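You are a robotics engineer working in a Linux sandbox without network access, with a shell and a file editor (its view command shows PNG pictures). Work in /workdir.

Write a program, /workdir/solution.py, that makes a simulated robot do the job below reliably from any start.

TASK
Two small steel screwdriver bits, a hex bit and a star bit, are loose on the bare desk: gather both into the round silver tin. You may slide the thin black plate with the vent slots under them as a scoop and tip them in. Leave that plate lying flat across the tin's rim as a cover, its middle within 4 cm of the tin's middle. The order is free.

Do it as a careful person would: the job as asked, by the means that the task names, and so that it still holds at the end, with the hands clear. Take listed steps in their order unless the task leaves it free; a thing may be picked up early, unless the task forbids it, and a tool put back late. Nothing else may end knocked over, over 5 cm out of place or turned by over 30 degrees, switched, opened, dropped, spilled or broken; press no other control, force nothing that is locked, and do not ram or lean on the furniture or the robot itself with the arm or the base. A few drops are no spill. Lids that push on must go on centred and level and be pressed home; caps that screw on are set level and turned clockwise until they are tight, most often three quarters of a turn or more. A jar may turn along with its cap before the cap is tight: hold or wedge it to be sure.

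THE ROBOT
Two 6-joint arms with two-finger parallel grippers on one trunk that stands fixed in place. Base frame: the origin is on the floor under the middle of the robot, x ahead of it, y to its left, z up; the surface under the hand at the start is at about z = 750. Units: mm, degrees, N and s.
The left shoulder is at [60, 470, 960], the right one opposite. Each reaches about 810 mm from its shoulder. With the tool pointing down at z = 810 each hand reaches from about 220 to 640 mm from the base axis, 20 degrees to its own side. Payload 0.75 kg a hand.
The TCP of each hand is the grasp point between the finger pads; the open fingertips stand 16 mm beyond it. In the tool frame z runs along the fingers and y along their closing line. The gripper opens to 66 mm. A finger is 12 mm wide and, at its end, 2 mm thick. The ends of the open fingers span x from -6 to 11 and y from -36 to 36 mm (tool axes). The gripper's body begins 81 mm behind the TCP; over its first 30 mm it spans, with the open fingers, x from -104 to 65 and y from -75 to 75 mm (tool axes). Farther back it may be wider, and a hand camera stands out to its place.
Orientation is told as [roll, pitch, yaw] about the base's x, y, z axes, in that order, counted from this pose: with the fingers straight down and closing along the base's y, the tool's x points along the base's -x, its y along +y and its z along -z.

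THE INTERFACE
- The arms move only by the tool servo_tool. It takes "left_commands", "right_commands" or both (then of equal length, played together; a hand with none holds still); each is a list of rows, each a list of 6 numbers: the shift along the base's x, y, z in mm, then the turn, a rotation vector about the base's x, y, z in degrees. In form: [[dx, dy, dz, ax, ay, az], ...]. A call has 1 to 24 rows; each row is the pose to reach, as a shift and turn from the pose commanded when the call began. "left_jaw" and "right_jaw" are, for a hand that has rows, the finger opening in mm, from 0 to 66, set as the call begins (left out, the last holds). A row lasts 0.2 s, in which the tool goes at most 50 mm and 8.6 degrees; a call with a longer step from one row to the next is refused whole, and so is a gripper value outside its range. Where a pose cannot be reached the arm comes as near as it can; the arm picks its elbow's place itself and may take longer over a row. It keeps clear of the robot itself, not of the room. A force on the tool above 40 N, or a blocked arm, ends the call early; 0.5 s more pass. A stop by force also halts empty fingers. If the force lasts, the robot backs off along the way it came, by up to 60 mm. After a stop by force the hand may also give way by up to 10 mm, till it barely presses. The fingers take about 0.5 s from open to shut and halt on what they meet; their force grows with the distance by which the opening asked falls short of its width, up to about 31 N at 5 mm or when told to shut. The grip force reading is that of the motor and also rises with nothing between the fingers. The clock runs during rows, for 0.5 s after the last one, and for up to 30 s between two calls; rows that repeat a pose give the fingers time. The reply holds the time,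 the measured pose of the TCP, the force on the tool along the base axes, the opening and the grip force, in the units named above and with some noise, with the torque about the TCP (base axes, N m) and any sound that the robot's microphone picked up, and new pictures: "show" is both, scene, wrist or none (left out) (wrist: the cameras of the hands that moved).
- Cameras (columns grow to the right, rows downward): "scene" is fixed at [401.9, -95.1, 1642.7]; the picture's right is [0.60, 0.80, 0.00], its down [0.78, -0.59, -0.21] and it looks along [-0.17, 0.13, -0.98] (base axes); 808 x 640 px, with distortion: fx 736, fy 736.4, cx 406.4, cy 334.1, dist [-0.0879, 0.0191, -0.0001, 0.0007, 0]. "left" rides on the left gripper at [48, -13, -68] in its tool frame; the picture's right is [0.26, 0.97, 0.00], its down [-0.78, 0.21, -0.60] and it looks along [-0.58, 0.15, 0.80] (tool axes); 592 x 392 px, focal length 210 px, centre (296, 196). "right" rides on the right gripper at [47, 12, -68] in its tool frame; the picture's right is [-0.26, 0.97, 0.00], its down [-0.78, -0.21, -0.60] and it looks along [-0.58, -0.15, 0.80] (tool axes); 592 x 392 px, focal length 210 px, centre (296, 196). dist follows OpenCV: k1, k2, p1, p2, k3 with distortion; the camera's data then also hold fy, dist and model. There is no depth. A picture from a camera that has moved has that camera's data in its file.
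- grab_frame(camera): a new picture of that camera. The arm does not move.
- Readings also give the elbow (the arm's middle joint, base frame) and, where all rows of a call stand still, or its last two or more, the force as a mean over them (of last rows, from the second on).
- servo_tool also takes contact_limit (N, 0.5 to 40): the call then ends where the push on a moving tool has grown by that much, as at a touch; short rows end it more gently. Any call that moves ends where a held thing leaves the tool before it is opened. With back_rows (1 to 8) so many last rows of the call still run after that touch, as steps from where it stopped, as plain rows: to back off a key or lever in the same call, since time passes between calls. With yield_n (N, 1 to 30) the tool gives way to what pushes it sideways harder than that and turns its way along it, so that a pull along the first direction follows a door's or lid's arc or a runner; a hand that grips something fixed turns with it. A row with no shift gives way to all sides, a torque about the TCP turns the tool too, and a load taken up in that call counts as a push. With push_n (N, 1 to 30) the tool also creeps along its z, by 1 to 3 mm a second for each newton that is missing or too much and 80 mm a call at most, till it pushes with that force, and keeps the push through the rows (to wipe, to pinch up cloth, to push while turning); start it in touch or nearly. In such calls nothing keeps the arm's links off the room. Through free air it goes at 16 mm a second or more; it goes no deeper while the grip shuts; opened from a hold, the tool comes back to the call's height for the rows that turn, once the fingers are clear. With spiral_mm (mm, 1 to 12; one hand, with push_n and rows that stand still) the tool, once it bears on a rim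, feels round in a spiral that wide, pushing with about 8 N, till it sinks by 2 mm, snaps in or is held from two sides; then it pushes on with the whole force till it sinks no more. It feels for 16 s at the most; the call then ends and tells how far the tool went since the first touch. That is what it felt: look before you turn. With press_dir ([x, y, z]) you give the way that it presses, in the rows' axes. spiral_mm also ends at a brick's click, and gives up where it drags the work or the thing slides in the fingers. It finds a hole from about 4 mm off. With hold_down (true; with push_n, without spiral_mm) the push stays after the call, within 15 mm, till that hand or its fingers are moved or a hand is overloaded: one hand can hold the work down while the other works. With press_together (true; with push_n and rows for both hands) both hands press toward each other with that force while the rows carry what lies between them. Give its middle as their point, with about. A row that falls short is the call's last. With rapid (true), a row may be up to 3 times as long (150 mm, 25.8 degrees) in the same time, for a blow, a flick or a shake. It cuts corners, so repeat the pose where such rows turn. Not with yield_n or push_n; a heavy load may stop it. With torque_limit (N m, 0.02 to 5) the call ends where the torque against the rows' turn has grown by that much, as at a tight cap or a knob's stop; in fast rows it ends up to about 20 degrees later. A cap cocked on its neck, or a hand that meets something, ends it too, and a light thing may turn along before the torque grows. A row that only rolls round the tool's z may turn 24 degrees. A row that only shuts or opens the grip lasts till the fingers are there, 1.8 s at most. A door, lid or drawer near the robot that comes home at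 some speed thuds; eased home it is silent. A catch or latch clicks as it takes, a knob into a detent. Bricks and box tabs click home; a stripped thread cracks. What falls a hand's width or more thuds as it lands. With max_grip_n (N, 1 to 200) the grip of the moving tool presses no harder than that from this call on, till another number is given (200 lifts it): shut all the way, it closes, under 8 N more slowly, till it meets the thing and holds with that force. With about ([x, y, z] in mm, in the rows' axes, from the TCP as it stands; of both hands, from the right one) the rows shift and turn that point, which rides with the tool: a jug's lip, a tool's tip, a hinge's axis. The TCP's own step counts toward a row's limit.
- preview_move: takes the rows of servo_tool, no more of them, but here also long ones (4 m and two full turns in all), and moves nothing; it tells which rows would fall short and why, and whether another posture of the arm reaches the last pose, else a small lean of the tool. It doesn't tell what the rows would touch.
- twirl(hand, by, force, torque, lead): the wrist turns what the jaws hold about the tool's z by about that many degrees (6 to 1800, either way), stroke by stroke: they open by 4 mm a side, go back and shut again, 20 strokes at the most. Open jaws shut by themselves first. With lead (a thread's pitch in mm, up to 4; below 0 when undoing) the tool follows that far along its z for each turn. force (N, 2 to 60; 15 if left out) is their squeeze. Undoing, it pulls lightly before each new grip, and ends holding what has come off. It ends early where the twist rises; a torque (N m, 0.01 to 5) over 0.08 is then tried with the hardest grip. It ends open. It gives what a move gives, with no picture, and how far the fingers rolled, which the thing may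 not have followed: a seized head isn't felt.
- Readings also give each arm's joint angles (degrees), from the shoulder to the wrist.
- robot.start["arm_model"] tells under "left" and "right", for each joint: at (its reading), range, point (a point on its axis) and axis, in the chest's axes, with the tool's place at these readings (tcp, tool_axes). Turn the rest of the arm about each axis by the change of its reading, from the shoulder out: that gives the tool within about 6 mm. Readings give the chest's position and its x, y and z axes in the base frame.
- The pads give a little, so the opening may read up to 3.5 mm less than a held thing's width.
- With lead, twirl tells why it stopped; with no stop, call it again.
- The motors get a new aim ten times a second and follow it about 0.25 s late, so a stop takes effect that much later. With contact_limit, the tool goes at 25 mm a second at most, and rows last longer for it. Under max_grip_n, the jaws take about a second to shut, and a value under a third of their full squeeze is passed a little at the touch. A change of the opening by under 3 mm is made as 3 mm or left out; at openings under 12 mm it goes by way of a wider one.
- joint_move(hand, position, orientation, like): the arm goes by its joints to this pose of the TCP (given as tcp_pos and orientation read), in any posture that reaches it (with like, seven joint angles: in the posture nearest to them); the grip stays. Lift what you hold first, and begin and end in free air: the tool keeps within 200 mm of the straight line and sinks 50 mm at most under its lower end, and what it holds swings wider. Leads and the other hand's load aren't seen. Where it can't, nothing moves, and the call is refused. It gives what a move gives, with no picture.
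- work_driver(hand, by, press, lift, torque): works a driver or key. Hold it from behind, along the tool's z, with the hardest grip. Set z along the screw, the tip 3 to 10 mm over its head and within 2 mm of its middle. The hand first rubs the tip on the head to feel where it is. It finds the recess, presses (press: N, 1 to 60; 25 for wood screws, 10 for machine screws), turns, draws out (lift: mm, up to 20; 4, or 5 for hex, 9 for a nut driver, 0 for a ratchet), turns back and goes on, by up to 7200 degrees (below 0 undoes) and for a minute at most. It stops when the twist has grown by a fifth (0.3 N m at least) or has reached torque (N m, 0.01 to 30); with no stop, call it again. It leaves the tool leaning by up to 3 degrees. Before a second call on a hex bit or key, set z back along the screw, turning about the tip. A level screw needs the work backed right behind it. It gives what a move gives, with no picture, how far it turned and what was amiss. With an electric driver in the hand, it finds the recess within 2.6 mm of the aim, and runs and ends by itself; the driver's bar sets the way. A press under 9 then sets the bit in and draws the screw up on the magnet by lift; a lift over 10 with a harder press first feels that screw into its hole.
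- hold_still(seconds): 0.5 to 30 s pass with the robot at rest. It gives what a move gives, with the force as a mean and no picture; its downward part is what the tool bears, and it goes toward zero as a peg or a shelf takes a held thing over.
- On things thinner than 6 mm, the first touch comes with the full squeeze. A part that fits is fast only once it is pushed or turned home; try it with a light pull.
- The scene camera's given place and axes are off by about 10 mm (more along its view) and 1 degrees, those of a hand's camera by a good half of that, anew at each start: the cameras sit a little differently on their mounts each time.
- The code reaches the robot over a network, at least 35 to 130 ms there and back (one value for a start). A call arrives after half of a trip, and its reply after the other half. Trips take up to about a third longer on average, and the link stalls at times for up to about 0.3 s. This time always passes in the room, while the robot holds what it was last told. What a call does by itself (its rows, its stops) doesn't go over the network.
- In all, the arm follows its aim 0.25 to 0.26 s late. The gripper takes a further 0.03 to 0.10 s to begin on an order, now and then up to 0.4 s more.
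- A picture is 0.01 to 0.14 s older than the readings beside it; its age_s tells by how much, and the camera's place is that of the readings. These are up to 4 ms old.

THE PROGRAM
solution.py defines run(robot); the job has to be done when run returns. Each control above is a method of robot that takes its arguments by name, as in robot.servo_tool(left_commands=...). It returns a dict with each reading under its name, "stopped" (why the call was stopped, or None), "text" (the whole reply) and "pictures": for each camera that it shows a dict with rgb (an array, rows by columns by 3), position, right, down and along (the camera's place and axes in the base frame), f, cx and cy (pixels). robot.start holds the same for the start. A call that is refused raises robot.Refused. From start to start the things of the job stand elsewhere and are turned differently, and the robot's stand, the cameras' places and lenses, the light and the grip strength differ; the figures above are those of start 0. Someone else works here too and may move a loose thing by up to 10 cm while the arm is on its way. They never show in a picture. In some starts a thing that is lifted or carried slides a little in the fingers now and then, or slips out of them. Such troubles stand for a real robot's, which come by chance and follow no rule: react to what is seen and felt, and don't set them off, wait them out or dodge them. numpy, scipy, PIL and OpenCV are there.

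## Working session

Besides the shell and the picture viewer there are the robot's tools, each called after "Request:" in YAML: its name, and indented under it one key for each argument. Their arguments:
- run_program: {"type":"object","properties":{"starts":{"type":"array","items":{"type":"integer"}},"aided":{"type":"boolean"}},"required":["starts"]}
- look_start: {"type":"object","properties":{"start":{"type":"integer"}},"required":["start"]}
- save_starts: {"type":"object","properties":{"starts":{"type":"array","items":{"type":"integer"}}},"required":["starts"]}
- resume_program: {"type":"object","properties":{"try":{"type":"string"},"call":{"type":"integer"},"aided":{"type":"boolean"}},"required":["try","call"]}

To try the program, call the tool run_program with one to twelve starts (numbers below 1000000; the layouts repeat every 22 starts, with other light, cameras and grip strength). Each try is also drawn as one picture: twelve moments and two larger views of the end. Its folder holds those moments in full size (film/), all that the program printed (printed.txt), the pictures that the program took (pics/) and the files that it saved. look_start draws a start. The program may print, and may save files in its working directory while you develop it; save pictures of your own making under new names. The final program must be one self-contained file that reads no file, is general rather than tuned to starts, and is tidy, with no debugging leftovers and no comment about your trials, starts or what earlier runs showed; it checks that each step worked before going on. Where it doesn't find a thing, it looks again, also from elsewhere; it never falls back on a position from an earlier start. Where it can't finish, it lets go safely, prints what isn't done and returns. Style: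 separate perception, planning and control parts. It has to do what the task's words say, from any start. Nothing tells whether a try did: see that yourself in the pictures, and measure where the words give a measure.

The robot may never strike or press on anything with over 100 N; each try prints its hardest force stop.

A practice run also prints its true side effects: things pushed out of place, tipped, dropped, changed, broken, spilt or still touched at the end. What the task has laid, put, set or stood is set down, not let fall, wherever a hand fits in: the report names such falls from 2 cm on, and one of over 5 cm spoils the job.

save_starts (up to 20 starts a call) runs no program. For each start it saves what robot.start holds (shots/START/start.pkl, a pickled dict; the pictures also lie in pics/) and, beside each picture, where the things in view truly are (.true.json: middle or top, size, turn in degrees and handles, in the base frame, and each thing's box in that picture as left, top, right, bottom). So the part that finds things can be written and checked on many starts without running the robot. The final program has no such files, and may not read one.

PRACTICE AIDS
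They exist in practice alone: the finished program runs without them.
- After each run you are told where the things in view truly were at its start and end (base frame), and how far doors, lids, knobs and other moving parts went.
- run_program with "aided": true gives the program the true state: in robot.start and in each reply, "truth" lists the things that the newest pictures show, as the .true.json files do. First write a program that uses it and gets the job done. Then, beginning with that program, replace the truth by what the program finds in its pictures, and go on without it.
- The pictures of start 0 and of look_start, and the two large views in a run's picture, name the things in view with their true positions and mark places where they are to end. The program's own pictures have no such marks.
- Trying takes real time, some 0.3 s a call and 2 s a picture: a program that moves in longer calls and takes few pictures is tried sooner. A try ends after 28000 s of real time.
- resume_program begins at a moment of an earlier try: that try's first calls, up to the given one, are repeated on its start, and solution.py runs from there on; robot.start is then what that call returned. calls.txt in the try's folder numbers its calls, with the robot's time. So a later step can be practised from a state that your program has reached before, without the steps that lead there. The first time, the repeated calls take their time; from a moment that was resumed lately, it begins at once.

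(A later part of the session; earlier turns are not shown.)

```bash
cd /workdir && sed -n 255,312p src/b_per.py; cat src/c_plan.py src/d_ctl.py
```

```text
@dataclass
class Sighting:
    pose: Pose
    score: float


# ---- The bits ------------------------------------------------------------------------

def find_bits(view, desk_z=DESK_Z, near=None, radius=None):
    """Short steel-coloured bars with bare desk all round them, the clearest first."""
    top = TopView(view, desk_z + BIT_WIDTH / 2, 1.0, near, radius)
    ground = cv2.medianBlur(top.filled().astype(np.uint8), 21).astype(np.float32)
    gain = (top.rgb[..., 0] + 1) / (ground[..., 0] + 1)
    steel = (top.rgb[..., 2] - ground[..., 2] * np.minimum(gain, 1.1)) / (ground[..., 0] + 10)
    bare = (ramp(np.abs(yellowness(top.rgb) - yellowness(ground)), 0.10, 0.05)
            * ramp(gain, 0.4, 0.6) * ramp(top.rgb[..., 1] / (top.rgb[..., 0] + 1), 0.55, 0.64)
            * ramp(yellowness(ground), 0.03, 0.06) * ramp(ground[..., 0], 45, 70))
    steel = np.clip(steel, -0.1, 0.4) * ramp(gain, 0.45, 0.7)
    best, best_yaw = np.zeros(gain.shape, np.float32), np.zeros(gain.shape)
    for yaw in np.arange(0, 180, 10.0):
        along, across = top.kernel_grid(24, yaw)
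        core = ramp(np.abs(across), 2.2, 1.0)
        halves = [top.average(steel, core * (np.abs(along - s * 7) < 6.5), 0.0) for s in (-1, 1)]
        bands = [(np.abs(along - s * 20) < 2.5) & (np.abs(across) < 3) for s in (-1, 1)]
        bands += [(np.abs(across - s * 6) < 1.6) & (np.abs(along) < 18) for s in (-1, 1)]
        around = np.min([top.average(bare, band, 0.6) for band in bands], axis=0)
        score = (np.minimum(*halves) + 0.25 * np.maximum(*halves)) * ramp(around, 0.45, 0.85)
        best_yaw[score > best] = yaw
        best = np.maximum(best, score).astype(np.float32)
    found = []
    for row, column in top.peaks(best, 0.06, 8, 12):
        pose = centre_on_bar(top, steel, lying(*top.point(row, column), best_yaw[row, column]))
        if (pose is not None and stands_alone(view, pose, best[row, column])
                and all(flat_distance(pose.at, other.pose.at) > 6 for other in found)):
            found.append(Sighting(pose, float(best[row, column])))
    return found


def nearest_bit(view, desk_z, near, radius):
    """The pose of the clearest bit within some distance of a point, from a close view."""
    found = [bit for bit in find_bits(view, desk_z, near, radius + 30) if flat_distance(bit.pose.at, near) < radius]
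    return found[0].pose if found and found[0].score > 0.12 else None


def centre_on_bar(top, steel, guess):
    """Middle and direction of a bar, with x toward its thick end; None if no bit has its size."""
    along, across = np.meshgrid(np.arange(-22, 22.1, 0.5), np.arange(-4.5, 4.6, 0.5))
    for _ in range(3):
        patch = sample(steel * top.seen, top.cells(guess.to_outer(np.stack([along, across, 0 * along], -1))))
        weight = np.clip(patch - 0.25 * patch.max(), 0, None)
        girth = weight.sum(0)
        solid = np.flatnonzero(girth > 0.12 * girth.max())
        if len(solid) < 20:
            return None
        first, last = along[0, solid[0]], along[0, solid[-1]]
        slope, offset = np.polyfit(along.ravel(), across.ravel(), 1, w=np.sqrt(weight.ravel()))
        middle = (first + last) / 2
        guess = guess @ lying(middle, offset + slope * middle, 0, np.degrees(np.arctan(slope)))
# ======================================================================================
# Planning
# ======================================================================================

MOST_STRETCH = 0.945     # share of its full span to which an arm is stretched
TRAVEL_HEIGHT = 70.0     # of an empty hand
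LOOK_HEIGHT = 55.0       # of the fingertips over what the hand camera is to measure
CARRY_HEIGHT = 43.0      # just over the rim, so that nothing can fall far
RELEASE_HEIGHT = 8.0     # just over what already lies in the tin
# Lowest corners of the gripper's body and of its camera (tool axes).
BODY_CORNERS = np.array([[x, y, -81.0] for x in (-104, 65) for y in (-75, 75)] + [[60.0, 0.0, -58.0]])


class Kinematics:
    """One arm's joints, from the robot's arm model."""

    def __init__(self, model, chest):
        self.movable = [j for j, axis in enumerate(model["axis"]) if any(axis)]
        self.rest = np.array(model["at"])[self.movable]
        self.points = chest.to_outer(np.array(model["point"])[self.movable])
        self.axes = np.array(model["axis"])[self.movable] @ chest.axes.T
        self.tcp = chest.to_outer(model["tcp"])
        self.shoulder, elbow, wrist = self.points[[1, 2, 4]]
        self.span = np.linalg.norm(elbow - self.shoulder) + np.linalg.norm(wrist - elbow)
        self.hand_length = np.linalg.norm(self.tcp - wrist)

    def jacobian(self, joints):
        """Shift and turn of the tool for one degree of each joint."""
        frame, axes, points = lying(0, 0, 0), [], []
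        for axis, point, angle in zip(self.axes, self.points, joints - self.rest):
            axes.append(frame.axes @ axis)
            points.append(frame.to_outer(point))
            rotation = turn(axis * angle)
            frame = frame @ Pose(point - rotation @ point, rotation)
        levers = frame.to_outer(self.tcp) - np.array(points)
        return np.c_[np.radians(np.cross(axes, levers)), axes].T

    def stretch(self, tool):
        return np.linalg.norm(tool.at - self.hand_length * tool.axes[:, 2] - self.shoulder) / self.span

    def reaches(self, tool, spare=0.0):
        """Whether the arm gets to a pose and to the room above it."""
        return max(self.stretch(tool), self.stretch(tool.moved(55 * UP))) < MOST_STRETCH - spare

    def outward(self, point):
        """The heading from the shoulder to a point."""
        return heading(point - self.shoulder)

    def facing(self, thing):
        """The thing's pose, turned end for end if need be so that x points away from the shoulder."""
        away = thing.axes[:2, 0] @ (thing.at - self.shoulder)[:2] >= 0
        return thing if away else thing @ lying(0, 0, 0, 180)


def tips_at(point, axes, depth=BIT_WIDTH):
    """The tool pose that has the middle of the fingertips' lowest few millimetres at a point."""
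    corners = TIP_CORNERS @ axes.T
    lowest = corners[:, 2].min()
    weights = np.clip(depth - (corners[:, 2] - lowest), 0.3, None)
    return Pose(point - np.r_[np.average(corners[:, :2], 0, weights), lowest], axes)


def tips_height(tool, opening=0.0):
    """Height of the lowest corner of each fingertip."""
    return tool.to_outer(on_both_fingers(TIP_CORNERS, opening))[:, 2].reshape(2, 2).min(1)


def clears_desk(tool, desk_z):
    """Whether the gripper's body stays above all that lies on the desk."""
    return tool.to_outer(BODY_CORNERS)[:, 2].min() > desk_z + CLUTTER_HEIGHT + 3


def finger_gap(tool, opening, obstacles):
    """The least gap between the tapering fingers and some points; below 0 where they would meet."""
    x, y, z = tool.to_inner(obstacles).T
    back = np.maximum(16 - z, 0)
    return np.max([np.abs(y) - opening / 2 - 2.2 - 0.48 * back, x - 8.2 - 0.2 * back, -x - 1.5 - 0.36 * back,
                   z - 16], axis=0).min()


@dataclass
class BitGrasp:
    """A pinch across a bit's thick half or, where a finger has no room beside it, by its two ends."""
    by_ends: bool
    pitch: float
    roll: float
    spare: float
    cost: float = 0.0

    @property
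    def width(self):
        return BIT_LENGTH if self.by_ends else BIT_WIDTH

    @property
    def opening(self):
        return self.width + self.spare

    def pose(self, kinematics, bit, desk_z):
        """The tool with its lower fingertip on the desk."""
        spot = bit @ (lying(0, 0, 0, 90) if self.by_ends else lying(5, 0, 0))
        axes = tool_axes(heading(kinematics.facing(spot).axes[:, 0]), self.pitch, self.roll)
        tool = tips_at(np.r_[spot.at[:2], desk_z], axes)
        return tool.moved(UP * (desk_z - tips_height(tool, self.opening).min()))


def plan_bit_grasps(kinematics, bit, desk_z, obstacles):
    """The grasps that are in reach; those come first that are upright, wide and clear of all else."""
    pitches = (4, -6, -16, -26, 14, 24)
    grasps = [BitGrasp(False, *way) for way in product(pitches, (0, 5, -5, 10, -10, 15, -15), (16, 12, 9))]
    grasps += [BitGrasp(True, pitch, 0, 12) for pitch in pitches]
    usable = []
    for grasp in grasps:
        tool = grasp.pose(kinematics, bit, desk_z)
        if kinematics.reaches(tool) and clears_desk(tool, desk_z):
            grasp.cost = (0.15 * abs(grasp.pitch - 4) + 0.03 * abs(grasp.roll) * grasp.opening
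                          + 0.3 * (16 - grasp.spare) + 9.0 * grasp.by_ends + 3.0 * kinematics.stretch(tool)
                          + 2.0 * max(0.0, 4 - finger_gap(tool, grasp.opening, obstacles)))
            usable.append(grasp)
    return sorted(usable, key=lambda grasp: grasp.cost)


def over_tin_floor(rim, axes, aside):
    """The tool in the tin, with the fingers well clear of its wall."""
    shift = (aside * axes[:, 1] + 10 * axes[:, 2]) * [1, 1, 0]
    return tips_at(rim.at + shift + (RELEASE_HEIGHT - TIN_HEIGHT) * UP, axes)


def plan_tin_visit(kinematics, rim, axes):
    """Tool axes that reach into the tin: the given ones if they do, else the most upright."""
    options = [axes] + [tool_axes(kinematics.outward(rim.at), pitch) for pitch in range(0, -41, -5)]
    return next((axes for axes in options if kinematics.reaches(over_tin_floor(rim, axes, 0))), None)


def plan_tin_look(kinematics, mount, rim):
    """A pose from which the hand camera sees the whole tin, just short of the fingertips."""
    for pitch in range(0, -41, -5):
        tool = tips_at(rim.at + (TRAVEL_HEIGHT - TIN_HEIGHT) * UP, tool_axes(kinematics.outward(rim.at), pitch))
        camera = tool @ mount
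        ray = camera.axes @ [0.0, -0.33, 1.0]
        tool = tool.moved(rim.at - camera.at - ray * (rim.at[2] - camera.at[2]) / ray[2])
        if kinematics.stretch(tool) < MOST_STRETCH:
            break
    return tool


@dataclass
class PlateGrasp:
    """A pinch across the plate's long edges, some way from its middle."""
    pitch: float
    along: float = 0.0
    cost: float = 0.0

    @property
    def grip(self):
        """The tool's pose in the plate's frame, with the fingertips level with its underside."""
        return tips_at(np.array([self.along, 0, -PLATE_THICKNESS]), tool_axes(0, self.pitch), PLATE_THICKNESS)


def plan_laying(kinematics, plate, rim):
    """The plate on the rim, lengthwise to the way it comes, so that if dropped it slides back that way."""
    outward = kinematics.outward(rim.at)
    way = heading(plate.axes[:, 0] if flat_distance(plate.at, rim.at) < TIN_RADIUS else rim.at - plate.at)
    return lying(*(rim.at + PLATE_THICKNESS * UP), outward + np.clip((way - outward + 90) % 180 - 90, -40, 40))


def is_propped(plate, rim):
    """Whether the tin holds the plate off the desk."""
    return is_at_tin(plate, rim) and plate.at[2] > rim.at[2] - 0.7 * TIN_HEIGHT


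def plan_plate_grasp(kinematics, plate, rim):
    """The grasp nearest to upright and central that reaches both the plate and the tin, or None."""
    plate, laid, usable = kinematics.facing(plate), plan_laying(kinematics, plate, rim), []
    for grasp in (PlateGrasp(*way) for way in product(range(5, -41, -5), range(-30, 31, 10))):
        tools = plate @ grasp.grip, laid @ grasp.grip
        if all(kinematics.reaches(tool) and clears_desk(tool, rim.at[2] - TIN_HEIGHT) for tool in tools):
            grasp.cost = (0.2 * abs(grasp.pitch + 10) + 0.4 * abs(grasp.along)
                          + 2.0 * (not all(kinematics.reaches(tool, 0.02) for tool in tools)))
            if is_propped(plate, rim):
                grasp.cost += 2.0 * max(0.0, 4 - finger_gap(tools[0].moved(-4 * UP), JAW_OPEN, tin_wall(rim)))
            usable.append(grasp)
    return min(usable, key=lambda grasp: grasp.cost, default=None)


def plan_plate_look(kinematics, plate, rim, height):
    """A pose from which the hand camera sees the whole plate and the desk beside it."""
    z = rim.at[2] if is_at_tin(plate, rim) else plate.at[2]
    level = lying(*plate.at[:2], z, heading(kinematics.facing(plate).axes[:, 0]))
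    tools = [level @ lying(-20, 0, height) @ PlateGrasp(pitch).grip for pitch in range(-5, -36, -5)]
    return next((tool for tool in tools if kinematics.stretch(tool) < MOST_STRETCH), tools[-1])


def plan_plate_shift(kinematics, plate, grip, obstacles):
    """The shortest slide that leaves room for both fingers beside the plate; None if none is needed."""
    flat = lying(*plate.at[:2], obstacles[:, 2].min() + PLATE_THICKNESS, heading(plate.axes[:, 0]))
    if finger_gap(flat @ grip, JAW_OPEN, obstacles) > 0:
        return None
    costs = {}
    for x, y in product(range(-75, 76, 5), repeat=2):
        moved = flat.moved([x, y, 0])
        if kinematics.reaches(moved @ grip):
            room = (np.abs(moved.to_inner(obstacles)[:, :2]) - [PLATE_LENGTH / 2, PLATE_WIDTH / 2]).max(1).min()
            lack = max(0.0, 7 - finger_gap(moved @ grip, JAW_OPEN, obstacles)) + 2 * max(0.0, 8 - room)
            costs[x, y] = np.hypot(x, y) + 6 * lack
    best = min(costs, key=costs.get, default=(0, 0))
    return np.array([*best, 0.0]) if any(best) else None


def covers(plate, rim):
    """Whether the plate lies flat on the rim, near its middle."""
    return flat_distance(plate.at, rim.at) < 26 and tilt(plate) < 13 and abs(plate.at[2] - rim.at[2]) < 10


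# ======================================================================================
# Control
# ======================================================================================

# Half the band (degrees) that each joint's command crosses before friction lets the joint follow,
# and the least turn for which that is worth doing. The shoulder's band and droop grow with the reach.
JOINT_BAND = np.array([0.09, 1.1, 0.36, 0.17, 0.22, 0.2])
JOINT_STEP = np.array([0.04, 0.08, 0.1, 0.12, 0.12, 0.15])
SHOULDER_DROOP, USUAL_REACH = 1.7, 500.0
MOST_ROWS = 22
SLIDE_PRESS, SLIDE_LAG = 5.0, 8.0


class StepFailed(Exception):
    """A step did not work; the job looks at the desk again and goes on from what it sees."""


@dataclass
class Load:
    taken_at: Pose
    width: float


class Arm:
    """Moves one arm and looks through its camera. Poses are in the frame of its readings."""

    def __init__(self, robot, side):
        self.robot, self.side = robot, side
        start = robot.start
        chest = Pose(np.array(start["chest position"]), np.array(start["chest axes"]).T)
        self.kinematics = Kinematics(start["arm_model"][side], chest)
        self.play = np.zeros(6)          # where each joint's command stands in its band, -1 to 1
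        self.load = None
        self.desk_z = DESK_Z             # the desk's height as this arm reads it
        self.read(start)
        self.nominal_mount = self.pose.inverse() @ camera_pose(start["pictures"][side])
        self.mounts = []
        self.calibrate(start["pictures"][side])

    def read(self, reply):
        axes = Rotation.from_euler("xyz", reply[f"{self.side}_orientation"], degrees=True).as_matrix()
        self.pose = Pose(np.array(reply[f"{self.side}_tcp_pos"], float), axes @ TOOL_DOWN)
        self.joints = np.array(reply[f"{self.side}_joint angles"])[self.kinematics.movable]
        self.opening = reply[f"{self.side}_gripper_width"]
        self.grip_force = reply[f"{self.side}_grip_force"]

    # ---- Seeing

    def calibrate(self, picture):
        mount = locate_camera(picture, self.nominal_mount, self.opening)
        if mount is not None:
            self.mounts.append(self.nominal_mount.step_to(mount))

    def look(self):
        picture = self.robot.grab_frame(camera=self.side)["pictures"][self.side]
        if self.opening > JAW_OPEN - 2 and len(self.mounts) < 5:
            self.calibrate(picture)
        change = np.median(self.mounts, axis=0) if self.mounts else np.zeros(6)
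        view = View(picture, self.pose @ self.nominal_mount.moved(change[:3], change[3:]))
        return view.without_fingers(self.pose, self.opening)

    # ---- Moving

    def send(self, rows, jaw=None, **order):
        order[f"{self.side}_commands"] = np.round(rows, 3).tolist()
        if jaw is not None:
            order[f"{self.side}_jaw"] = float(jaw)
        reply = self.robot.servo_tool(**order)
        self.read(reply)
        if reply["stopped"]:
            raise StepFailed(f"the {self.side} arm was stopped: {reply['stopped']}")

    def lead(self, jacobian, play):
        """How far the commanded pose must lie from the wanted one."""
        angles = JOINT_BAND * play
        angles[1] = (angles[1] - SHOULDER_DROOP) * np.degrees(np.linalg.norm(jacobian[:2, 0])) / USUAL_REACH
        return jacobian @ angles

    def move(self, target, pace=22.0, jaw=None):
        """Go straight to a pose; each joint's command leads by its friction band and its droop."""
        step = self.pose.step_to(target)
        count = int(np.ceil(max(np.linalg.norm(step[:3]) / pace, np.linalg.norm(step[3:]) / 4.5, 1)))
        if count > MOST_ROWS:
            self.move(self.pose.moved(step[:3] / 2, step[3:] / 2), pace, jaw)
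            return self.move(target, pace)
        travel, play, rows = np.zeros(6), self.play, []
        jacobian = self.kinematics.jacobian(self.joints)
        first = self.lead(jacobian, play)
        for row in range(1, count + 1):
            advance = np.linalg.solve(jacobian, step / count)
            travel += advance
            play = np.clip(play + advance / JOINT_STEP, -1, 1)
            jacobian = self.kinematics.jacobian(self.joints + travel)
            lead, done = self.lead(jacobian, play), step * row / count
            rotation = turn(lead[3:]) @ turn(done[3:]) @ turn(-first[3:])
            rows.append(np.r_[done[:3] + lead[:3] - first[:3], turn_vector(rotation)])
        self.send(rows + rows[-1:], jaw)
        self.reckon_play(play, travel, np.linalg.solve(jacobian, self.pose.step_to(target)))

    def reckon_play(self, play, travel, missed):
        """A joint that followed its command is at the edge of its band; one that fell short may be within it."""
        followed = (np.abs(play) == 1) & (play * (travel - missed) > JOINT_STEP)
        self.play = np.where(followed, play, np.clip(play + missed / JOINT_BAND, -1, 1))

    def settle(self, target, within=1.5, degrees=1.0, **options):
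        """Move to a pose and correct till the readings agree with it."""
        for _ in range(4):
            self.move(target, **options)
            step = self.pose.step_to(target)
            if np.linalg.norm(step[:3]) < within and np.linalg.norm(step[3:]) < degrees:
                return
            if np.linalg.norm(step[:3]) > 30:
                break
        if np.linalg.norm(step[:3]) > 10:
            raise StepFailed(f"the {self.side} arm does not reach its goal")

    def height(self):
        """Of the lower fingertip over the desk."""
        return tips_height(self.pose, self.opening).min() - self.desk_z

    def rise(self, height):
        """Go straight up till the fingertips are this high over the desk."""
        if height - self.height() > 3:
            self.settle(self.pose.moved((height - self.height()) * UP), within=4.0, degrees=3.0, pace=10)

    def carry(self, target):
        """Go level to over a pose, turning early and in short legs so that the height is kept."""
        self.rise(CARRY_HEIGHT)
        target = target.moved(UP * (self.desk_z + CARRY_HEIGHT - tips_height(target, self.opening).min()))
        start, step = self.pose, self.pose.step_to(target)
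        leg = 1 / max(np.linalg.norm(step[:3]) / 60, np.linalg.norm(step[3:]) / 15, 1e-3)
        for share in np.arange(leg / 4, 1 - leg / 4, leg):
            self.move(start.moved(step[:3] * share, step[3:] * min(2 * share, 1)), pace=15)
        self.settle(target, within=3.0, degrees=1.5, pace=15)

    def touch_down(self, target, beyond):
        """Sink through a pose in short steps till something holds the hand up; False if nothing does."""
        if self.pose.at[2] > target.at[2] + 7:
            self.move(target.moved(4 * UP), pace=6)
        heights = [self.pose.at[2]]
        while heights[-1] > target.at[2] - beyond:
            self.move(self.pose.moved(-2.5 * UP))
            heights.append(self.pose.at[2])
            if len(heights) > 2 and heights[-3] - heights[-1] < 1.6:
                return True
        return False

    def nudge(self, shift, rotation=(0, 0, 0)):
        """Change the command a little, as for a hand that bears on something."""
        self.send(np.tile(np.r_[shift, rotation], (2, 1)))

    def slide(self, shift):
        """Move sideways, bearing down on what the fingertips rest on."""
        shift = shift + SLIDE_LAG * unit(shift)
        count = min(int(np.ceil(np.linalg.norm(shift) / 3)), MOST_ROWS - 4)
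        shares = np.r_[np.zeros(4), np.arange(1, count + 1) / count, 1.0]
        self.send(np.outer(shares, np.r_[shift, 0, 0, 0]), push_n=SLIDE_PRESS, press_dir=[0, 0, -1])

    def park(self):
        """Go up and aside, out of the scene camera's view of the work."""
        shoulder = self.kinematics.shoulder
        target = Pose(np.array([shoulder[0] + 170, 0.83 * shoulder[1], DESK_Z + 270]), tool_axes(0))
        if np.linalg.norm(target.at - self.pose.at) > 30:
            self.rise(TRAVEL_HEIGHT)
            self.move(target, jaw=JAW_OPEN)

    def approach(self, target):
        """Come with open fingers, above all things, to a pose over the desk."""
        if flat_distance(self.pose.at, target.at) > 60:
            self.rise(TRAVEL_HEIGHT)
            self.move(target.moved(30 * UP), jaw=JAW_OPEN)
        self.settle(target, within=4.0, degrees=2.0, jaw=JAW_OPEN)

    # ---- Gripping

    def set_jaw(self, opening):
        self.send(np.zeros((4, 6)), opening)

    def grip(self, width):
        """Close on a thing of this width; whether it is between the fingers."""
        self.load = Load(self.pose, width)
        self.set_jaw(max(width - 7, 0))
        return self.is_holding()

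    def is_holding(self):
        return self.load is not None and -3.4 < self.opening - self.load.width < 3 and self.grip_force > 4

    def let_go(self):
        """Open far enough to free the load, and go up."""
        self.set_jaw(min(self.load.width + 11, JAW_OPEN))
        self.load = None
        self.rise(TRAVEL_HEIGHT)

    def put_back(self):
        """Set down where it was taken whatever is still held."""
        if self.is_holding():
            if flat_distance(self.pose.at, self.load.taken_at.at) > 10:
                self.carry(self.load.taken_at)
            self.touch_down(self.load.taken_at, 10)
        if self.load is not None:
            self.let_go()
```

```bash
cd /workdir && cat src/e_job.py; cat dev/drop.py; cat dev/lib.py; cat tr.sh; cat dev/sum.sh; cat dev/rec.py
```

```text
# ======================================================================================
# The job
# ======================================================================================

MOST_TRIES = 12          # for the bits, and again for the plate
MOST_SLIDES = 5
SEARCH_PLACES = [(x, y) for y in (-60, -190, 60, 190) for x in (380, 500)]


class Job:
    def __init__(self, robot):
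        self.robot = robot
        self.arms = [Arm(robot, side) for side in ("left", "right")]
        self.rim = None                  # of the tin, as last seen
        self.ruled_out = []              # places where a close look showed no bit
        self.misled = set()              # things that a close look did not find where the overview showed them
        self.released = 0                # bits let go inside the tin
        self.counted = 0                 # bits last seen inside the tin
        self.misses = 0                  # grasps of a bit that have failed in a row
        self.coverer = None              # the arm that has measured the tin for laying the plate
        self.slides = 0                  # times that the plate was slid into the open
        self.doubted = False             # the glimpse of the tin past the held plate is heeded only once
        self.roll_trim = 0.0             # of the tool on the plate, after a finger rode over its edge

    # ---- Finding things

    def clear_for(self, arm):
        for other in self.arms:
            if other is not arm:
                other.park()
        return arm

    def overview(self):
        self.clear_for(None)
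        return View(self.robot.grab_frame(camera="scene")["pictures"]["scene"])

    def hand_views(self):
        """Views from the hands over all parts of the desk."""
        for x, y in SEARCH_PLACES:
            arm = self.clear_for(self.arms[y < 0])
            arm.approach(Pose(np.array([x, y, DESK_Z + 130]), tool_axes(0)))
            yield arm.look()

    def search(self, find, overview, name):
        """Find a thing in the overview, else from the hands; the other way round after a false sighting."""
        views = chain(self.hand_views(), [overview]) if name in self.misled else chain([overview], self.hand_views())
        found = next(filter(None, map(find, views)), None)
        if found is None:
            raise StepFailed(f"the {name} is nowhere to be seen")
        return found.pose

    def not_there(self, name):
        self.misled ^= {name}
        return StepFailed(f"the {name} is not where it was seen")

    def loose_bit(self, view):
        """The likeliest bit on the desk that no close look has ruled out."""
        bits = [bit for bit in find_bits(view) if flat_distance(bit.pose.at, self.rim.at) > TIN_RADIUS
                and all(flat_distance(bit.pose.at, place) > 12 for place in self.ruled_out)]
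        return max(bits, key=lambda bit: bit.score / (1 + (flat_distance(bit.pose.at, self.rim.at) / 250) ** 2),
                   default=None)

    def follow_rim(self, arm, view):
        """Measure the tin from over it; gives how far it is from where it was expected."""
        rim = measure_tin(view, arm.desk_z, self.rim.at)
        if rim is None:
            raise self.not_there("tin")
        shift, self.rim = flat_distance(rim.at, self.rim.at), rim
        return shift

    def inspect_tin(self, arm):
        """Look into the tin with an empty hand: measure it and count the bits in it."""
        for _ in range(3):
            arm.approach(plan_tin_look(arm.kinematics, arm.nominal_mount, self.rim))
            view = arm.look()
            if self.follow_rim(arm, view) < 30:
                self.counted = count_bits_in_tin(view, self.rim)
                return
        raise StepFailed("the tin does not stay in place")

    # ---- The bits

    def gather_bits(self):
        """One step toward having all bits in the tin; True once they are."""
        overview = self.overview()
        self.rim = self.search(find_tin, overview, "tin")
        bit = self.loose_bit(overview)
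        if bit is None:
            self.inspect_tin(self.clear_for(self.arms[self.rim.at[1] < 0]))
            if max(self.released, self.counted) >= BIT_COUNT:
                return True
            bit = next(filter(None, map(self.loose_bit, self.hand_views())), None)
        if bit is None:
            self.ruled_out.clear()
            raise StepFailed("a bit is nowhere to be seen")
        arm = self.choose_arm_for_bit(bit.pose)
        self.pick_bit(arm, bit.pose)
        self.put_bit_in_tin(arm)
        self.inspect_tin(arm)
        return min(self.released, self.counted) >= BIT_COUNT

    def choose_arm_for_bit(self, bit):
        costs = {}
        for arm in self.arms:
            grasps = plan_bit_grasps(arm.kinematics, bit, arm.desk_z, tin_wall(self.rim))
            if grasps and plan_tin_visit(arm.kinematics, self.rim, tool_axes(0)) is not None:
                costs[arm] = grasps[0].cost
        if not costs:
            self.ruled_out.append(bit.at)
            raise StepFailed("no arm reaches both the bit and the tin")
        return self.clear_for(min(costs, key=costs.get))

    def choose_grasp(self, arm, bit, obstacles):
        """The best grasp; after a miss, another good one."""
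        grasps = plan_bit_grasps(arm.kinematics, bit, arm.desk_z, obstacles)
        if not grasps:
            raise StepFailed("the bit is out of reach")
        return grasps[self.misses % len(grasps)]

    def pick_bit(self, arm, guess):
        kinematics = arm.kinematics
        grasp = self.choose_grasp(arm, guess, tin_wall(self.rim))
        arm.approach(grasp.pose(kinematics, guess, arm.desk_z).moved(LOOK_HEIGHT * UP))
        view = arm.look()
        bit = nearest_bit(view, arm.desk_z, guess.at, 45)
        if bit is None:
            self.ruled_out.append(guess.at)
            raise StepFailed("no bit lies where one was seen")
        rim = self.rim.moved((bit.at - guess.at) * [1, 1, 0])
        rim = measure_tin(view, arm.desk_z, rim.at) or rim
        plate = measure_plate(view, arm.desk_z, bit.at, rim)
        grasp = self.choose_grasp(arm, bit, find_obstacles(view, arm.desk_z, bit.at, rim, plate))
        for height in (24, 11):
            arm.settle(grasp.pose(kinematics, bit, arm.desk_z).moved(height * UP), within=2.0, pace=12,
                       jaw=grasp.opening)
            bit = nearest_bit(arm.look(), arm.desk_z, bit.at, 12)
            if bit is None:
                raise StepFailed("the bit is no longer where it was")
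        self.misses += 1
        if not arm.touch_down(grasp.pose(kinematics, bit, arm.desk_z), 12) or arm.height() > 8:
            raise StepFailed("the fingers did not come down on the desk")
        desk_z = arm.desk_z + arm.height()
        if not arm.grip(grasp.width):
            raise StepFailed("the fingers missed the bit")
        arm.desk_z, self.misses = desk_z, 0
        self.rim = lying(*rim.at[:2], desk_z + TIN_HEIGHT)

    def put_bit_in_tin(self, arm):
        aside = 0 if arm.load.width > BIT_WIDTH else 10 * (-1) ** self.released
        for _ in range(4):
            axes = plan_tin_visit(arm.kinematics, self.rim, arm.pose.axes)
            if axes is None:
                raise StepFailed("the tin is out of reach")
            arm.carry(over_tin_floor(self.rim, axes, aside))
            if self.follow_rim(arm, arm.look()) < 8:
                break
        else:
            raise StepFailed("the tin does not stay in place")
        arm.settle(over_tin_floor(self.rim, axes, aside), within=3.0, degrees=2.0, pace=8)
        if not arm.is_holding():
            raise StepFailed("the bit has slipped out")
        arm.let_go()
        self.released += 1

    # ---- The plate

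    def cover_tin(self):
        """One try at laying the plate on the tin; True once it is seen lying there."""
        overview = self.overview()
        plate = self.search(find_plate, overview, "plate")
        if self.coverer is None or not is_at_tin(plate, self.rim):
            self.rim = self.search(find_tin, overview, "tin")
            arm, self.coverer = self.choose_arm_for_plate(plate), None
            self.inspect_tin(arm)
            self.coverer = arm
        arm = self.coverer
        view, plate = self.inspect_plate(arm, plate)
        if covers(plate, self.rim):
            return True
        if not is_propped(plate, self.rim):
            plate = self.make_room(arm, view, plate)
        laid = plan_laying(arm.kinematics, plate, self.rim)
        self.lay_plate(arm, self.pick_plate(arm, plate), laid)
        _, plate = self.inspect_plate(arm, laid)
        if not covers(plate, self.rim):
            raise StepFailed("the plate does not lie flat on the rim")
        return True

    def choose_arm_for_plate(self, plate):
        grasps = {arm: plan_plate_grasp(arm.kinematics, plate, self.rim) for arm in self.arms}
        able = [arm for arm in self.arms if grasps[arm] is not None]
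        if not able:
            raise StepFailed("no arm reaches both the plate and the tin")
        return self.clear_for(min(able, key=lambda arm: grasps[arm].cost))

    def choose_grip(self, arm, plate):
        grasp = plan_plate_grasp(arm.kinematics, plate, self.rim)
        if grasp is None:
            self.coverer = None
            raise StepFailed("the plate is out of reach")
        return grasp.grip

    def look_at_plate(self, arm, expected):
        for height in (LOOK_HEIGHT, LOOK_HEIGHT + 45):
            arm.approach(plan_plate_look(arm.kinematics, expected, self.rim, height))
            view = arm.look()
            plate = measure_plate(view, arm.desk_z, expected.at, self.rim)
            if plate is not None:
                return view, arm.kinematics.facing(plate)
        raise self.not_there("plate")

    def inspect_plate(self, arm, expected):
        """Look from right over the plate; gives the view and the plate's pose. A tin under it is measured too."""
        for _ in range(4):
            view, plate = self.look_at_plate(arm, expected)
            if flat_distance(plate.at, expected.at) < 16:
                fit = is_at_tin(plate, self.rim) and fit_rim(view.without(plate_corners(plate, 1)), self.rim)
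                if fit and fit.matched.sum() >= 36:
                    self.rim = lying(*fit.pose.at)
                return view, plate
            expected = plate
        raise StepFailed("the plate does not stay in place")

    def follow_plate(self, arm, plate):
        fit = refit_plate(arm.look(), plate, self.rim)
        if fit is None:
            raise StepFailed("the plate is no longer where it was")
        return fit.pose

    def make_room(self, arm, view, plate):
        """Where a finger has no room beside the plate, slide the plate into the open."""
        grip = self.choose_grip(arm, plate)
        shift = plan_plate_shift(arm.kinematics, plate, grip,
                                 find_obstacles(view, arm.desk_z, plate.at, self.rim, plate))
        if shift is None or self.slides >= MOST_SLIDES:
            return plate
        self.slides += 1
        on_plate = tips_at(plate.at, plate.axes @ grip.axes)
        arm.settle(on_plate.moved(20 * UP), within=3.0, pace=12, jaw=14)
        if not arm.touch_down(on_plate.moved(4 * UP), 14):
            raise StepFailed("the fingertips do not meet the plate")
        arm.slide(shift)
        arm.rise(LOOK_HEIGHT)
        return self.make_room(arm, *self.inspect_plate(arm, plate.moved(shift)))

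    def level_fingertips(self, arm, plate, grip):
        """Roll the hand till both fingertips can catch the plate's edges; gives the plate's pose, or None."""
        for _ in range(5):
            plate = self.follow_plate(arm, plate)
            _, aside, high, roll = grip.step_to(plate.inverse() @ arm.pose)[:4]
            note("grip error", np.array([aside, high, roll]))
            if abs(aside) > 4.5:
                break
            if high + abs(roll) / 2 < -2 or (high < 0.8 and abs(roll) < 0.45):
                return plate
            arm.nudge(-np.clip(2 * high - 0.5, 0, 2.5) * UP, -np.clip(roll, -1.5, 1.5) * plate.axes[:, 0])
        return None

    def pick_plate(self, arm, plate):
        """Pinch the plate's long edges; gives its pose in the hand."""
        grip = self.choose_grip(arm, plate).moved(np.zeros(3), [self.roll_trim, 0, 0])
        arm.settle((plate @ grip).moved(20 * UP), within=2.0, degrees=0.6, pace=12)
        for _ in range(4):
            plate = self.follow_plate(arm, plate)
            arm.settle((plate @ grip).moved(6 * UP), within=1.5, degrees=0.4, pace=12)
            plate = self.follow_plate(arm, plate)
            if arm.touch_down(plate @ grip, 4):
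                arm.nudge(2.5 * UP)
            between_fingers = self.level_fingertips(arm, plate, grip)
            if between_fingers is not None:
                break
            arm.move(arm.pose.moved(12 * UP))
        else:
            raise StepFailed("the fingertips do not come level beside the plate")
        x, _, z = arm.pose.to_inner(between_fingers.at)
        if not arm.grip(PLATE_WIDTH):
            pushed = plate.to_inner(self.follow_plate(arm, plate).at)[1]
            self.roll_trim -= 0.6 * np.sign(pushed)
            raise StepFailed("the fingers missed the plate's edges")
        return Pose(np.array([x, 0.0, z]), grip.axes.T)

    def lay_plate(self, arm, held, laid):
        if not arm.kinematics.reaches(laid @ held.inverse(), -0.02):
            raise StepFailed("the tin is out of reach")
        drooping = tips_height(arm.pose).min() - plate_corners(arm.pose @ held)[:, 2].min()
        arm.rise(CARRY_HEIGHT + max(drooping - 8, 0))
        arm.carry(laid @ held.inverse())
        view = arm.look()
        fit = refit_plate(view, arm.pose @ held, self.rim)
        if fit is not None and fit.share > 0.75:
            held = arm.pose.inverse() @ fit.pose
        if not self.doubted and tin_has_left(view.without(plate_corners(arm.pose @ held, 1)), self.rim):
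            self.doubted = True
            raise StepFailed("the tin is no longer where it was")
        if not arm.touch_down(laid @ held.inverse(), 10):
            raise StepFailed("the plate does not meet the rim")
        arm.nudge(4 * UP)
        arm.let_go()

    # ---- The whole

    def persist(self, step):
        """Repeat a step till it reports success; after a mishap, free the hands and start it afresh."""
        for _ in range(MOST_TRIES):
            try:
                if step():
                    return True
            except (StepFailed, self.robot.Refused) as mishap:
                print(f"Trying again: {mishap}.")
                self.free_hands()
        return False

    def free_hands(self):
        for arm in self.arms:
            for _ in range(3):
                try:
                    arm.put_back()
                    arm.rise(TRAVEL_HEIGHT)
                    break
                except (StepFailed, self.robot.Refused) as mishap:
                    print(f"While letting go: {mishap}.")

    def run(self):
        if not self.persist(self.gather_bits):
            print("Not done: not both bits are in the tin.")
        if self.rim is None or not self.persist(self.cover_tin):
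            print("Not done: the plate does not cover the tin.")
        self.persist(self.overview)


def run(robot):
    Job(robot).run()


# ---- experiment: let the plate go beside the tin, then recover
_DROPS = {8: (-70, 0, 0), 3: (-55, 0, 0), 5: (-26, 0, 0), 6: (0, 55, 0), 7: (-38, 0, 0), 10: (-82, -10, -10), 12: (-40, 0, 0), 14: (-20, 15, 10),
          15: (-62, -20, -15), 16: (-30, -20, 0), 17: (-10, 42, 10), 18: (-98, 0, 0), 19: (-35, 62, 0), 20: (-50, 20, 40)}
_TINS = {0: (394,-24), 1: (391,-50), 2: (395,-37), 3: (338,-22), 4: (429,39), 5: (377,-37), 6: (364,-46), 7: (341,-27), 8: (425,-61), 9: (333,81), 10: (385,-16), 11: (407,-19), 12: (398,-23), 13: (338,-111), 14: (392,-41), 15: (433,-36), 16: (445,-21), 17: (420,15), 18: (396,-42), 19: (389,-24), 20: (384,-70), 21: (400,-13)}
def _truth(o, name):
    t = o.get("truth") or []
    if isinstance(t, dict): t = t.get("things", t)
    return next((x for x in t if x["name"] == name), None)
def _gather(self):
    self.rim = self.search(find_tin, self.overview(), "tin"); return True
Job.gather_bits = _gather
_lay = Job.lay_plate
def _lay2(self, arm, held, laid):
    if getattr(self, "dropped", False): return _lay(self, arm, held, laid)
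    c = _truth(self.robot.start, "screw tin")["centre"]
    k = min(_TINS, key=lambda k: np.hypot(c[0] - _TINS[k][0], c[1] - _TINS[k][1]))
    a, b, yaw = _DROPS.get(k, (-60, 0, 0))
    arm.carry(laid @ lying(a, b, 0, yaw) @ held.inverse())
    self.dropped = True; note("DROP", a, b, yaw)
    arm.let_go()
    raise StepFailed("dropped on purpose")
Job.lay_plate = _lay2
import sys,pickle,glob,json,os,time
import numpy as np
exec(''.join(open(f'/workdir/src/{n}.py').read() for n in ('a_head','b_per','c_plan','d_ctl')))
np.set_printoptions(precision=1,suppress=True,linewidth=200)
def load(run):
    run=f'/workdir/runs/{run}' if os.path.isdir(f'/workdir/runs/{run}') else glob.glob(f'/workdir/runs/{run}*')[0]
    return {o['n']:o for o in pickle.load(open(run+'/log.pkl','rb'))}
def view_of(o):
    if 'cam' not in o: return View(o['pictures']['scene'])
    v=View(o['pictures'][o['side']],Pose(*o['cam'])); return v.without_fingers(Pose(*o['tool']),o['opening'])
def kin_of(L,s):
    st=L[0];return Kinematics(st['arm_model'][s],Pose(np.array(st['chest position']),np.array(st['chest axes']).T))
def u8(a,sc=1):
    a=np.asarray(a,np.float32)
    if a.ndim==2:a=np.dstack([a*255]*3)
    a=a.clip(0,255).astype(np.uint8)[...,::-1].copy()
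    return cv2.resize(a,None,fx=sc,fy=sc,interpolation=cv2.INTER_CUBIC if sc>1 else cv2.INTER_AREA) if sc!=1 else a
def sheet(ims,cols,labels=None,path='/tmp/m.png'):
    h=max(i.shape[0] for i in ims);w=max(i.shape[1] for i in ims);out=[]
    for k,i in enumerate(ims):
        c=np.zeros((h+2,w+2,3),np.uint8);c[:i.shape[0],:i.shape[1]]=i
        if labels:cv2.putText(c,str(labels[k]),(3,14),0,0.45,(0,255,255),1)
        out.append(c)
    while len(out)%cols:out.append(out[0]*0)
    cv2.imwrite(path,np.vstack([np.hstack(out[i:i+cols]) for i in range(0,len(out),cols)]))
def truth(s):
    T={}
    for c in ['scene','left','right']:
        for t in json.load(open(f'/workdir/shots/{s}/pics/000_{c}.true.json'))['things']: T.setdefault(t['name'],t)
    return {k:np.array(T[n]['centre']) if n in T else None for k,n in dict(hex='hex bit',star='star bit',tin='screw tin',plate='memory cover').items()}
#!/bin/bash
# compact trace: tr.sh run [from] [to] [full]
d=/workdir/runs/$1; [ -d $d ] || d=$(ls -d /workdir/runs/$1* | head -1)
awk -v a=${2:-0} -v b=${3:-9999} '/^ *[0-9]+ /{n=$1} n>=a&&n<=b{ if($1=="err"){sub(/^ *err/," e");printf "%s",$0} else if($1=="#"){printf " %s",$0} else printf "\n%s",$0 } END{print ""}' $d/trace.txt | sed -E 's/\[ +/[/g; s/ +/ /g; s/ \]/]/g; s/\. / /g; s/\.\]/]/g; s/array//g; s/np\.(float|int)(64|32)//g; s/([0-9]\.[0-9]{2})[0-9]+/\1/g; s/(e \[[^ ]+ [^ ]+ [^ ]+) [^]]*\]/\1]/g; s/ g[01] / /; s/ t[0-9]+ / /' | if [ -z "$4" ]; then grep -E 'picture|#|stop|e \[[^ ]+ [^ ]+ -?([6-9]|[0-9]{2})' | cut -c1-260; else cut -c1-260; fi
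#!/bin/bash
for d in /workdir/runs/$1_*; do echo "== $(basename $d): $(sed -E 's/Trying again: //; s/; the commanded.*//; s/the (left|right) arm was stopped: stopped in row [0-9]+ \((left|right) hand\): //' $d/printed.txt | uniq -c | tr -s ' ' | tr '\n' ';')"; done


# ---- development recorder
import pickle as _pickle
np.set_printoptions(precision=1, suppress=True, linewidth=200)
_LOG = []
_OUT = open("trace.txt", "w")
def note(*words):
    print("   #", *words, file=_OUT)
_print = print
def print(*w, **k):
    _print(*w, **k)
    if not k: _print("   #!!", *w, file=_OUT)
class _Rec:
    def __init__(s, r): s._r = r; s.start = r.start; s.Refused = r.Refused; s.n = 0; _LOG.append(dict(r.start, n=0, kind="start"))
    def __getattr__(s, name):
        def f(**k):
            s.n += 1
            o = getattr(s._r, name)(**k)
            _LOG.append(dict(o, n=s.n, kind=name, args=k))
            if name == "grab_frame": print(f"{s.n:3d} picture {k['camera']}", file=_OUT)
            elif name == "servo_tool":
                h = "left" if "left_commands" in k else "right"; r = k[h + "_commands"]
                print(f"{s.n:3d} {h[0]} t{o['time']:.0f} p{np.array(o[h+'_tcp_pos'])} o{np.array(o[h+'_orientation'])} Fz{o[h+'_wrist_force'][2]} w{o[h+'_gripper_width']} g{o[h+'_grip_force']:.0f} {o['stopped'] or ''} {o.get('sound') or ''}", file=_OUT)
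            return o
        return f
_look = Arm.look
def _look2(self, *a, **k):
    v = _look(self, *a, **k); _LOG[-1].update(cam=(v.pose.at, v.pose.axes), tool=(self.pose.at, self.pose.axes), opening=self.opening, desk_z=self.desk_z, side=self.side, mounts=len(self.mounts)); return v
Arm.look = _look2
_move = Arm.move
def _move2(self, target, *a, **k):
    _move(self, target, *a, **k); e = target.step_to(self.pose); _LOG[-1].update(err=e)
    print("        err", e, file=_OUT)
Arm.move = _move2
def _fmt(r):
    if isinstance(r, list): return "[" + "; ".join(_fmt(x) for x in r[:5]) + "]"
    if isinstance(r, Pose): return f"{r.at} y{heading(r.axes[:,0]):.0f}" + (f" n{np.degrees(r.axes[:2,2])}" if r.axes[2,2] < 0.99999 else "")
    if isinstance(r, Sighting): return f"{_fmt(r.pose)} s{r.score:.2f}"
    if isinstance(r, Fit): return f"{_fmt(r.pose)} {r.matched.sum()}/{r.seen.sum()}"
    if isinstance(r, BitGrasp): return f"G(e{int(r.by_ends)} p{r.pitch} r{r.roll} o{r.opening} c{r.cost:.1f})"
    if isinstance(r, PlateGrasp): return f"P(p{r.pitch} a{r.along} c{r.cost:.1f})"
    return str(r)
def _spy(name, first=False):
    f = globals().get(name)
    if f is None: return
    def g(*a, **k):
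        r = f(*a, **k); note(name, _fmt(r[:1] if first else r))
        _LOG[-1].setdefault("spy", []).append((name, _fmt(r), [(x.at, x.axes) if isinstance(x, Pose) else x for x in a if not isinstance(x, (View, Kinematics))]))
        return r
    globals()[name] = g
for _n in "find_bits find_tin fit_rim find_plate measure_plate refit_plate count_bits_in_tin plan_plate_grasp plan_plate_shift tin_has_left covers".split(): _spy(_n)
_spy("plan_bit_grasps", True)
_run = run
def run(robot):
    try: _run(_Rec(robot))
    finally:
        _OUT.close(); _pickle.dump(_LOG, open("log.pkl", "wb"))
```

```bash
cd /workdir && ./tr.sh 015_start10 | head -80; dev/sum.sh 015
```

```text
 3 picture scene # find_tin [400 -26 777] y0 s0.97
 4 picture scene # find_plate [368 120 751.5]] y0 s0.97 # plan_plate_grasp P(p-20 a0 c2.0) # plan_plate_grasp P(p-30 a-10 c10.0)
 7 picture left # find_tin [382 -28 777] y0 s0.70 # fit_rim [380.8 -23.3 785.3] y-0 n[2.8 3.8] 98/100 # count_bits_in_tin 0
 10 picture left # find_plate [348 118 751.5]] y92 n[-0.1 3.5] 128/128 # measure_plate [347.4 121.2 756.4]]
 12 picture left # find_plate [347.4 117.2 751.5]] y92 n[0.8 3.5] 93/138 # find_plate [255.4 147.2 778.5]] y95 s0.77 # measure_plate [347.4 119.2 752.7]] # covers False # plan_plate_grasp P(p-15 a0 c1.0) # plan_plate_shift None # plan_plate_grasp P(p-15 a0 c1.
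 15 picture left # refit_plate [351.1 125.8 757.3]] 110/110
 17 picture left # refit_plate [350.9 126.2 757.5]] 125/125
 23 picture left # refit_plate [351.3 126.7 757.5]] 129/129 # grip error [-1 -0.2 -0.1]
 27 l p[353.6 52.4 809.5] o[-0.2 -15 -86.8] Fz1.3 w54.3 g29 e [1.1 0.2 -1.2] # DROP -82 -10 -10
 #!! Trying again: dropped on purpose.
 31 picture scene # find_plate [376 54 751.5] y95 s0.67
 34 picture left # find_plate [348 50 751.5]] y92 n[-6.3 17.8] 120/122 # find_plate [350 48 778.5]] y92 n[-6.3 17.8] 120/122 # measure_plate [349 52.8 773.8]]
 36 picture left # find_plate [351 50.8 751.5]] y93 n[-6.4 17.5] 134/138 # find_plate [349 48.8 778.5]] y93 n[-6.3 17.5] 135/138 # measure_plate [348.6 53.5 774]] # fit_rim [381.6 -22.4 789.2] y-0 n[0.3 3.6] 101/101 # covers False # plan_plate_grasp P(p-15 a0 
 38 picture left # refit_plate None
 #!! Trying again: the plate is no longer where it was.
 41 picture scene # find_plate [352 114 751.5]] y0 s0.96 # plan_plate_grasp P(p-15 a0 c1.0) # plan_plate_grasp P(p-30 a0 c6.0)
 44 picture left # find_tin [382 -28 777] y0 s0.70 # fit_rim [380.9 -23.8 785.1] y-0 n[3 3.4] 94/96 # count_bits_in_tin 0
 47 picture left # find_plate [332 110 751.5]] y94 n[0.3 3.3] 131/131 # measure_plate [332.3 113.9 757]]
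 49 picture left # find_plate [332.3 109.9 751.5]] y94 n[0.7 3.2] 138/138 # measure_plate [331.9 114.3 756.9]] # covers False # plan_plate_grasp P(p-15 a0 c1.0) # plan_plate_shift None # plan_plate_grasp P(p-15 a0 c1.0)
 51 picture left # refit_plate [336 118.1 758.1]] 113/113
 55 picture left # refit_plate [336.1 118.9 757.6]] 120/120
 61 picture left # refit_plate [336.4 119.2 757.8]] 124/124 # grip error [-0.4 -0.3 -0.1]
 65 l p[358.7 45.5 809.6] o[0 -14.6 -70.6] Fz-2.0 w47.3 stopped in row 6 (left hand): the held thing left the tool; the commanded pose is now the measured one 
 #!! Trying again: the left arm was stopped: stopped in row 6 (left hand): the held thing left the tool; the commanded pose is now the measured one.
 70 picture scene # find_plate [386 50 751.5] y110 s0.73
 73 picture left # find_plate [358 46 751.5]] y106 n[-3.8 20.3] 124/124 # find_plate [360 46 778.5]] y106 n[-3.9 20.4] 124/125 # find_plate [358 48 767.7]] y106 n[-3.7 20.2] 123/124 # measure_plate [357.9 49.9 772.8]]
 75 picture left # find_plate [359.9 47.9 751.5]] y106 n[-4.5 19.9] 135/138 # find_plate [357.9 45.9 778.5]] y106 n[-4.5 19.9] 135/138 # find_plate [357.9 47.9 767.7]] y106 n[-4.3 19.9] 135/138 # measure_plate [357.6 50.6 773.1]] # fit_rim [381.2 -23.3 788.9] 
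 77 picture left # refit_plate None
 #!! Trying again: the plate is no longer where it was.
 80 picture scene # find_plate [386 50 751.5] y110 s0.73
 83 picture left # find_plate [358 46 751.5]] y106 n[-3.6 20.4] 102/102 # find_plate [360 46 778.5]] y106 n[-3.8 20.4] 126/126 # find_plate [358 48 767.7]] y106 n[-3.7 20.4] 126/126 # measure_plate [357.8 50 772.8]]
 85 picture left # find_plate [359.8 48 751.5]] y106 n[-4.4 19.9] 135/138 # find_plate [357.8 46 778.5]] y106 n[-4.4 19.9] 135/138 # find_plate [357.8 48 767.7]] y106 n[-4.3 19.9] 135/138 # measure_plate [357.8 50.6 773.1]] # fit_rim [381.1 -22.4 789.9] y-0 n[
 88 picture left # refit_plate None
 #!! Trying again: the plate is no longer where it was.
 91 picture scene # find_plate [386 50 751.5] y110 s0.73
 94 picture left # find_plate [358 44 751.5]] y106 n[-3.9 20.3] 126/126 # find_plate [360 46 778.5]] y106 n[-3.9 20.4] 126/126 # find_plate [358 48 767.7]] y106 n[-3.7 20.2] 126/126 # measure_plate [357.9 49.7 772.5]]
 96 picture left # find_plate [359.9 47.7 751.5]] y106 n[-4.5 19.8] 136/138 # find_plate [357.9 45.7 778.5]] y106 n[-4.5 19.8] 136/138 # find_plate [357.9 47.7 767.7]] y106 n[-4.5 19.8] 135/138 # measure_plate [357.4 50.5 773.1]] # fit_rim [380.8 -22.3 790.2] 
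 98 picture left # refit_plate None
 #!! Trying again: the plate is no longer where it was.
101 picture scene # find_plate [386 50 751.5] y110 s0.73
104 picture left # find_plate [356 46 751.5]] y106 n[-3.9 20.3] 125/125 # find_plate [360 46 778.5]] y106 n[-3.8 20.3] 125/125 # find_plate [358 48 767.7]] y106 n[-3.7 20.2] 125/125 # measure_plate [357.7 49.7 772.6]]
106 picture left # find_plate [359.7 49.7 751.5]] y106 n[-4.1 19.8] 133/138 # find_plate [357.7 45.7 778.5]] y106 n[-4.1 19.8] 133/138 # find_plate [357.7 49.7 767.7]] y106 n[-4.1 19.7] 133/138 # measure_plate [357.6 50.7 773.1]] # fit_rim [380.7 -21.9 790.1] 
108 picture left # refit_plate None
 #!! Trying again: the plate is no longer where it was.
111 picture scene # find_plate [386 50 751.5] y110 s0.74
114 picture left # find_plate [356 46 751.5]] y106 n[-3.8 20.5] 126/126 # find_plate [360 46 778.5]] y106 n[-3.8 20.5] 126/126 # find_plate [358 48 767.7]] y106 n[-3.7 20.5] 126/126 # measure_plate [357.7 49.9 772.7]]
116 picture left # find_plate [359.7 47.9 751.5]] y106 n[-4.4 20] 133/138 # find_plate [357.7 45.9 778.5]] y106 n[-4.4 20] 133/138 # find_plate [357.7 49.9 767.7]] y106 n[-4.4 19.9] 133/138 # measure_plate [357.8 50.5 773]] # fit_rim [381.2 -23 789.4] y-0 n[0.
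118 picture left # refit_plate None
 #!! Trying again: the plate is no longer where it was.
121 picture scene # find_plate [386 50 751.5] y110 s0.73
124 picture left # find_plate [356 46 751.5]] y106 n[-3.9 20.5] 125/125 # find_plate [360 46 778.5]] y106 n[-4 20.5] 125/125 # find_plate [358 48 767.7]] y106 n[-3.8 20.3] 125/125 # measure_plate [357.9 49.7 772.4]]
126 picture left # find_plate [359.9 47.7 751.5]] y106 n[-4.5 20] 136/138 # find_plate [357.9 45.7 778.5]] y106 n[-4.5 20] 136/138 # find_plate [357.9 49.7 767.7]] y106 n[-4.4 19.9] 135/138 # measure_plate [357.8 50.5 772.9]] # fit_rim [381 -22.1 790.3] y-0 n[
129 picture left # refit_plate None
 #!! Trying again: the plate is no longer where it was.
132 picture scene # find_plate [386 50 751.5] y110 s0.73
135 picture left # find_plate [358 44 751.5]] y106 n[-3.8 20.4] 101/101 # find_plate [360 46 778.5]] y106 n[-3.7 20.5] 125/125 # find_plate [358 48 767.7]] y106 n[-3.7 20.4] 125/125 # measure_plate [358 49.7 772.6]]
137 picture left # find_plate [360 47.7 751.5]] y106 n[-4.4 20] 136/138 # find_plate [358 45.7 778.5]] y106 n[-4.4 20] 136/138 # find_plate [358 47.7 767.7]] y106 n[-4.3 20] 136/138 # measure_plate [357.6 50.3 772.8]] # fit_rim [381 -22.9 789.3] y-0 n[0.3 3.1]
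140 picture left # refit_plate None
 #!! Trying again: the plate is no longer where it was.
143 picture scene # find_plate [386 50 751.5] y110 s0.73
146 picture left # find_plate [358 44 751.5]] y106 n[-3.9 20.5] 103/103 # find_plate [360 46 778.5]] y106 n[-4 20.5] 126/126 # find_plate [358 48 767.7]] y106 n[-3.8 20.4] 126/126 # measure_plate [357.8 49.9 772.7]]
148 picture left # find_plate [359.8 47.9 751.5]] y106 n[-4.3 20.1] 136/138 # find_plate [357.8 45.9 778.5]] y106 n[-4.3 20.1] 136/138 # find_plate [357.8 47.9 767.7]] y106 n[-4.4 19.9] 135/138 # measure_plate [357.4 50.4 772.8]] # fit_rim [380.6 -22.4 790] y-
150 picture left # refit_plate None
 #!! Trying again: the plate is no longer where it was.
153 picture scene # find_plate [386 50 751.5] y110 s0.73
156 picture left # find_plate [358 46 751.5]] y106 n[-3.9 20.4] 102/102 # find_plate [360 46 778.5]] y106 n[-4.1 20.5] 124/125 # find_plate [358 48 767.7]] y106 n[-3.9 20.3] 124/125 # measure_plate [357.9 49.8 772.3]]
158 picture left # find_plate [359.9 47.8 751.5]] y106 n[-4.1 19.9] 136/138 # find_plate [357.9 45.8 778.5]] y106 n[-4.1 19.9] 136/138 # find_plate [357.9 49.8 767.7]] y106 n[-4 19.7] 135/138 # measure_plate [357.5 50.4 772.9]] # fit_rim [380.6 -21.9 790.3] y-
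161 picture left # refit_plate None
 #!! Trying again: the plate is no longer where it was.
 #!! Not done: the plate does not cover the tin.
164 picture scene
== 015_start10:  1 dropped on purpose.; 1 the plate is no longer where it was.; 1 the held thing left the tool; 9 the plate is no longer where it was.; 1 Not done: the plate does not cover the tin.;
== 015_start12:  1 the held thing left the tool; 1 the plate is no longer where it was.; 1 the force on the tool passed its limit at 44 N (the readings are from after the stop); 1 the force on the tool passed its limit at 54 N (the readings are from after the stop); 1 the plate is no longer where it was.; 1 the force on the tool passed its limit at 43 N (the readings are from after the stop); 1 dropped on purpose.;
== 015_start16:  1 dropped on purpose.;
== 015_start17:  1 dropped on purpose.;
== 015_start20:  1 dropped on purpose.;
== 015_start3:  1 the held thing left the tool; 1 dropped on purpose.; 1 the plate is no longer where it was.; 1 the held thing left the tool;
```

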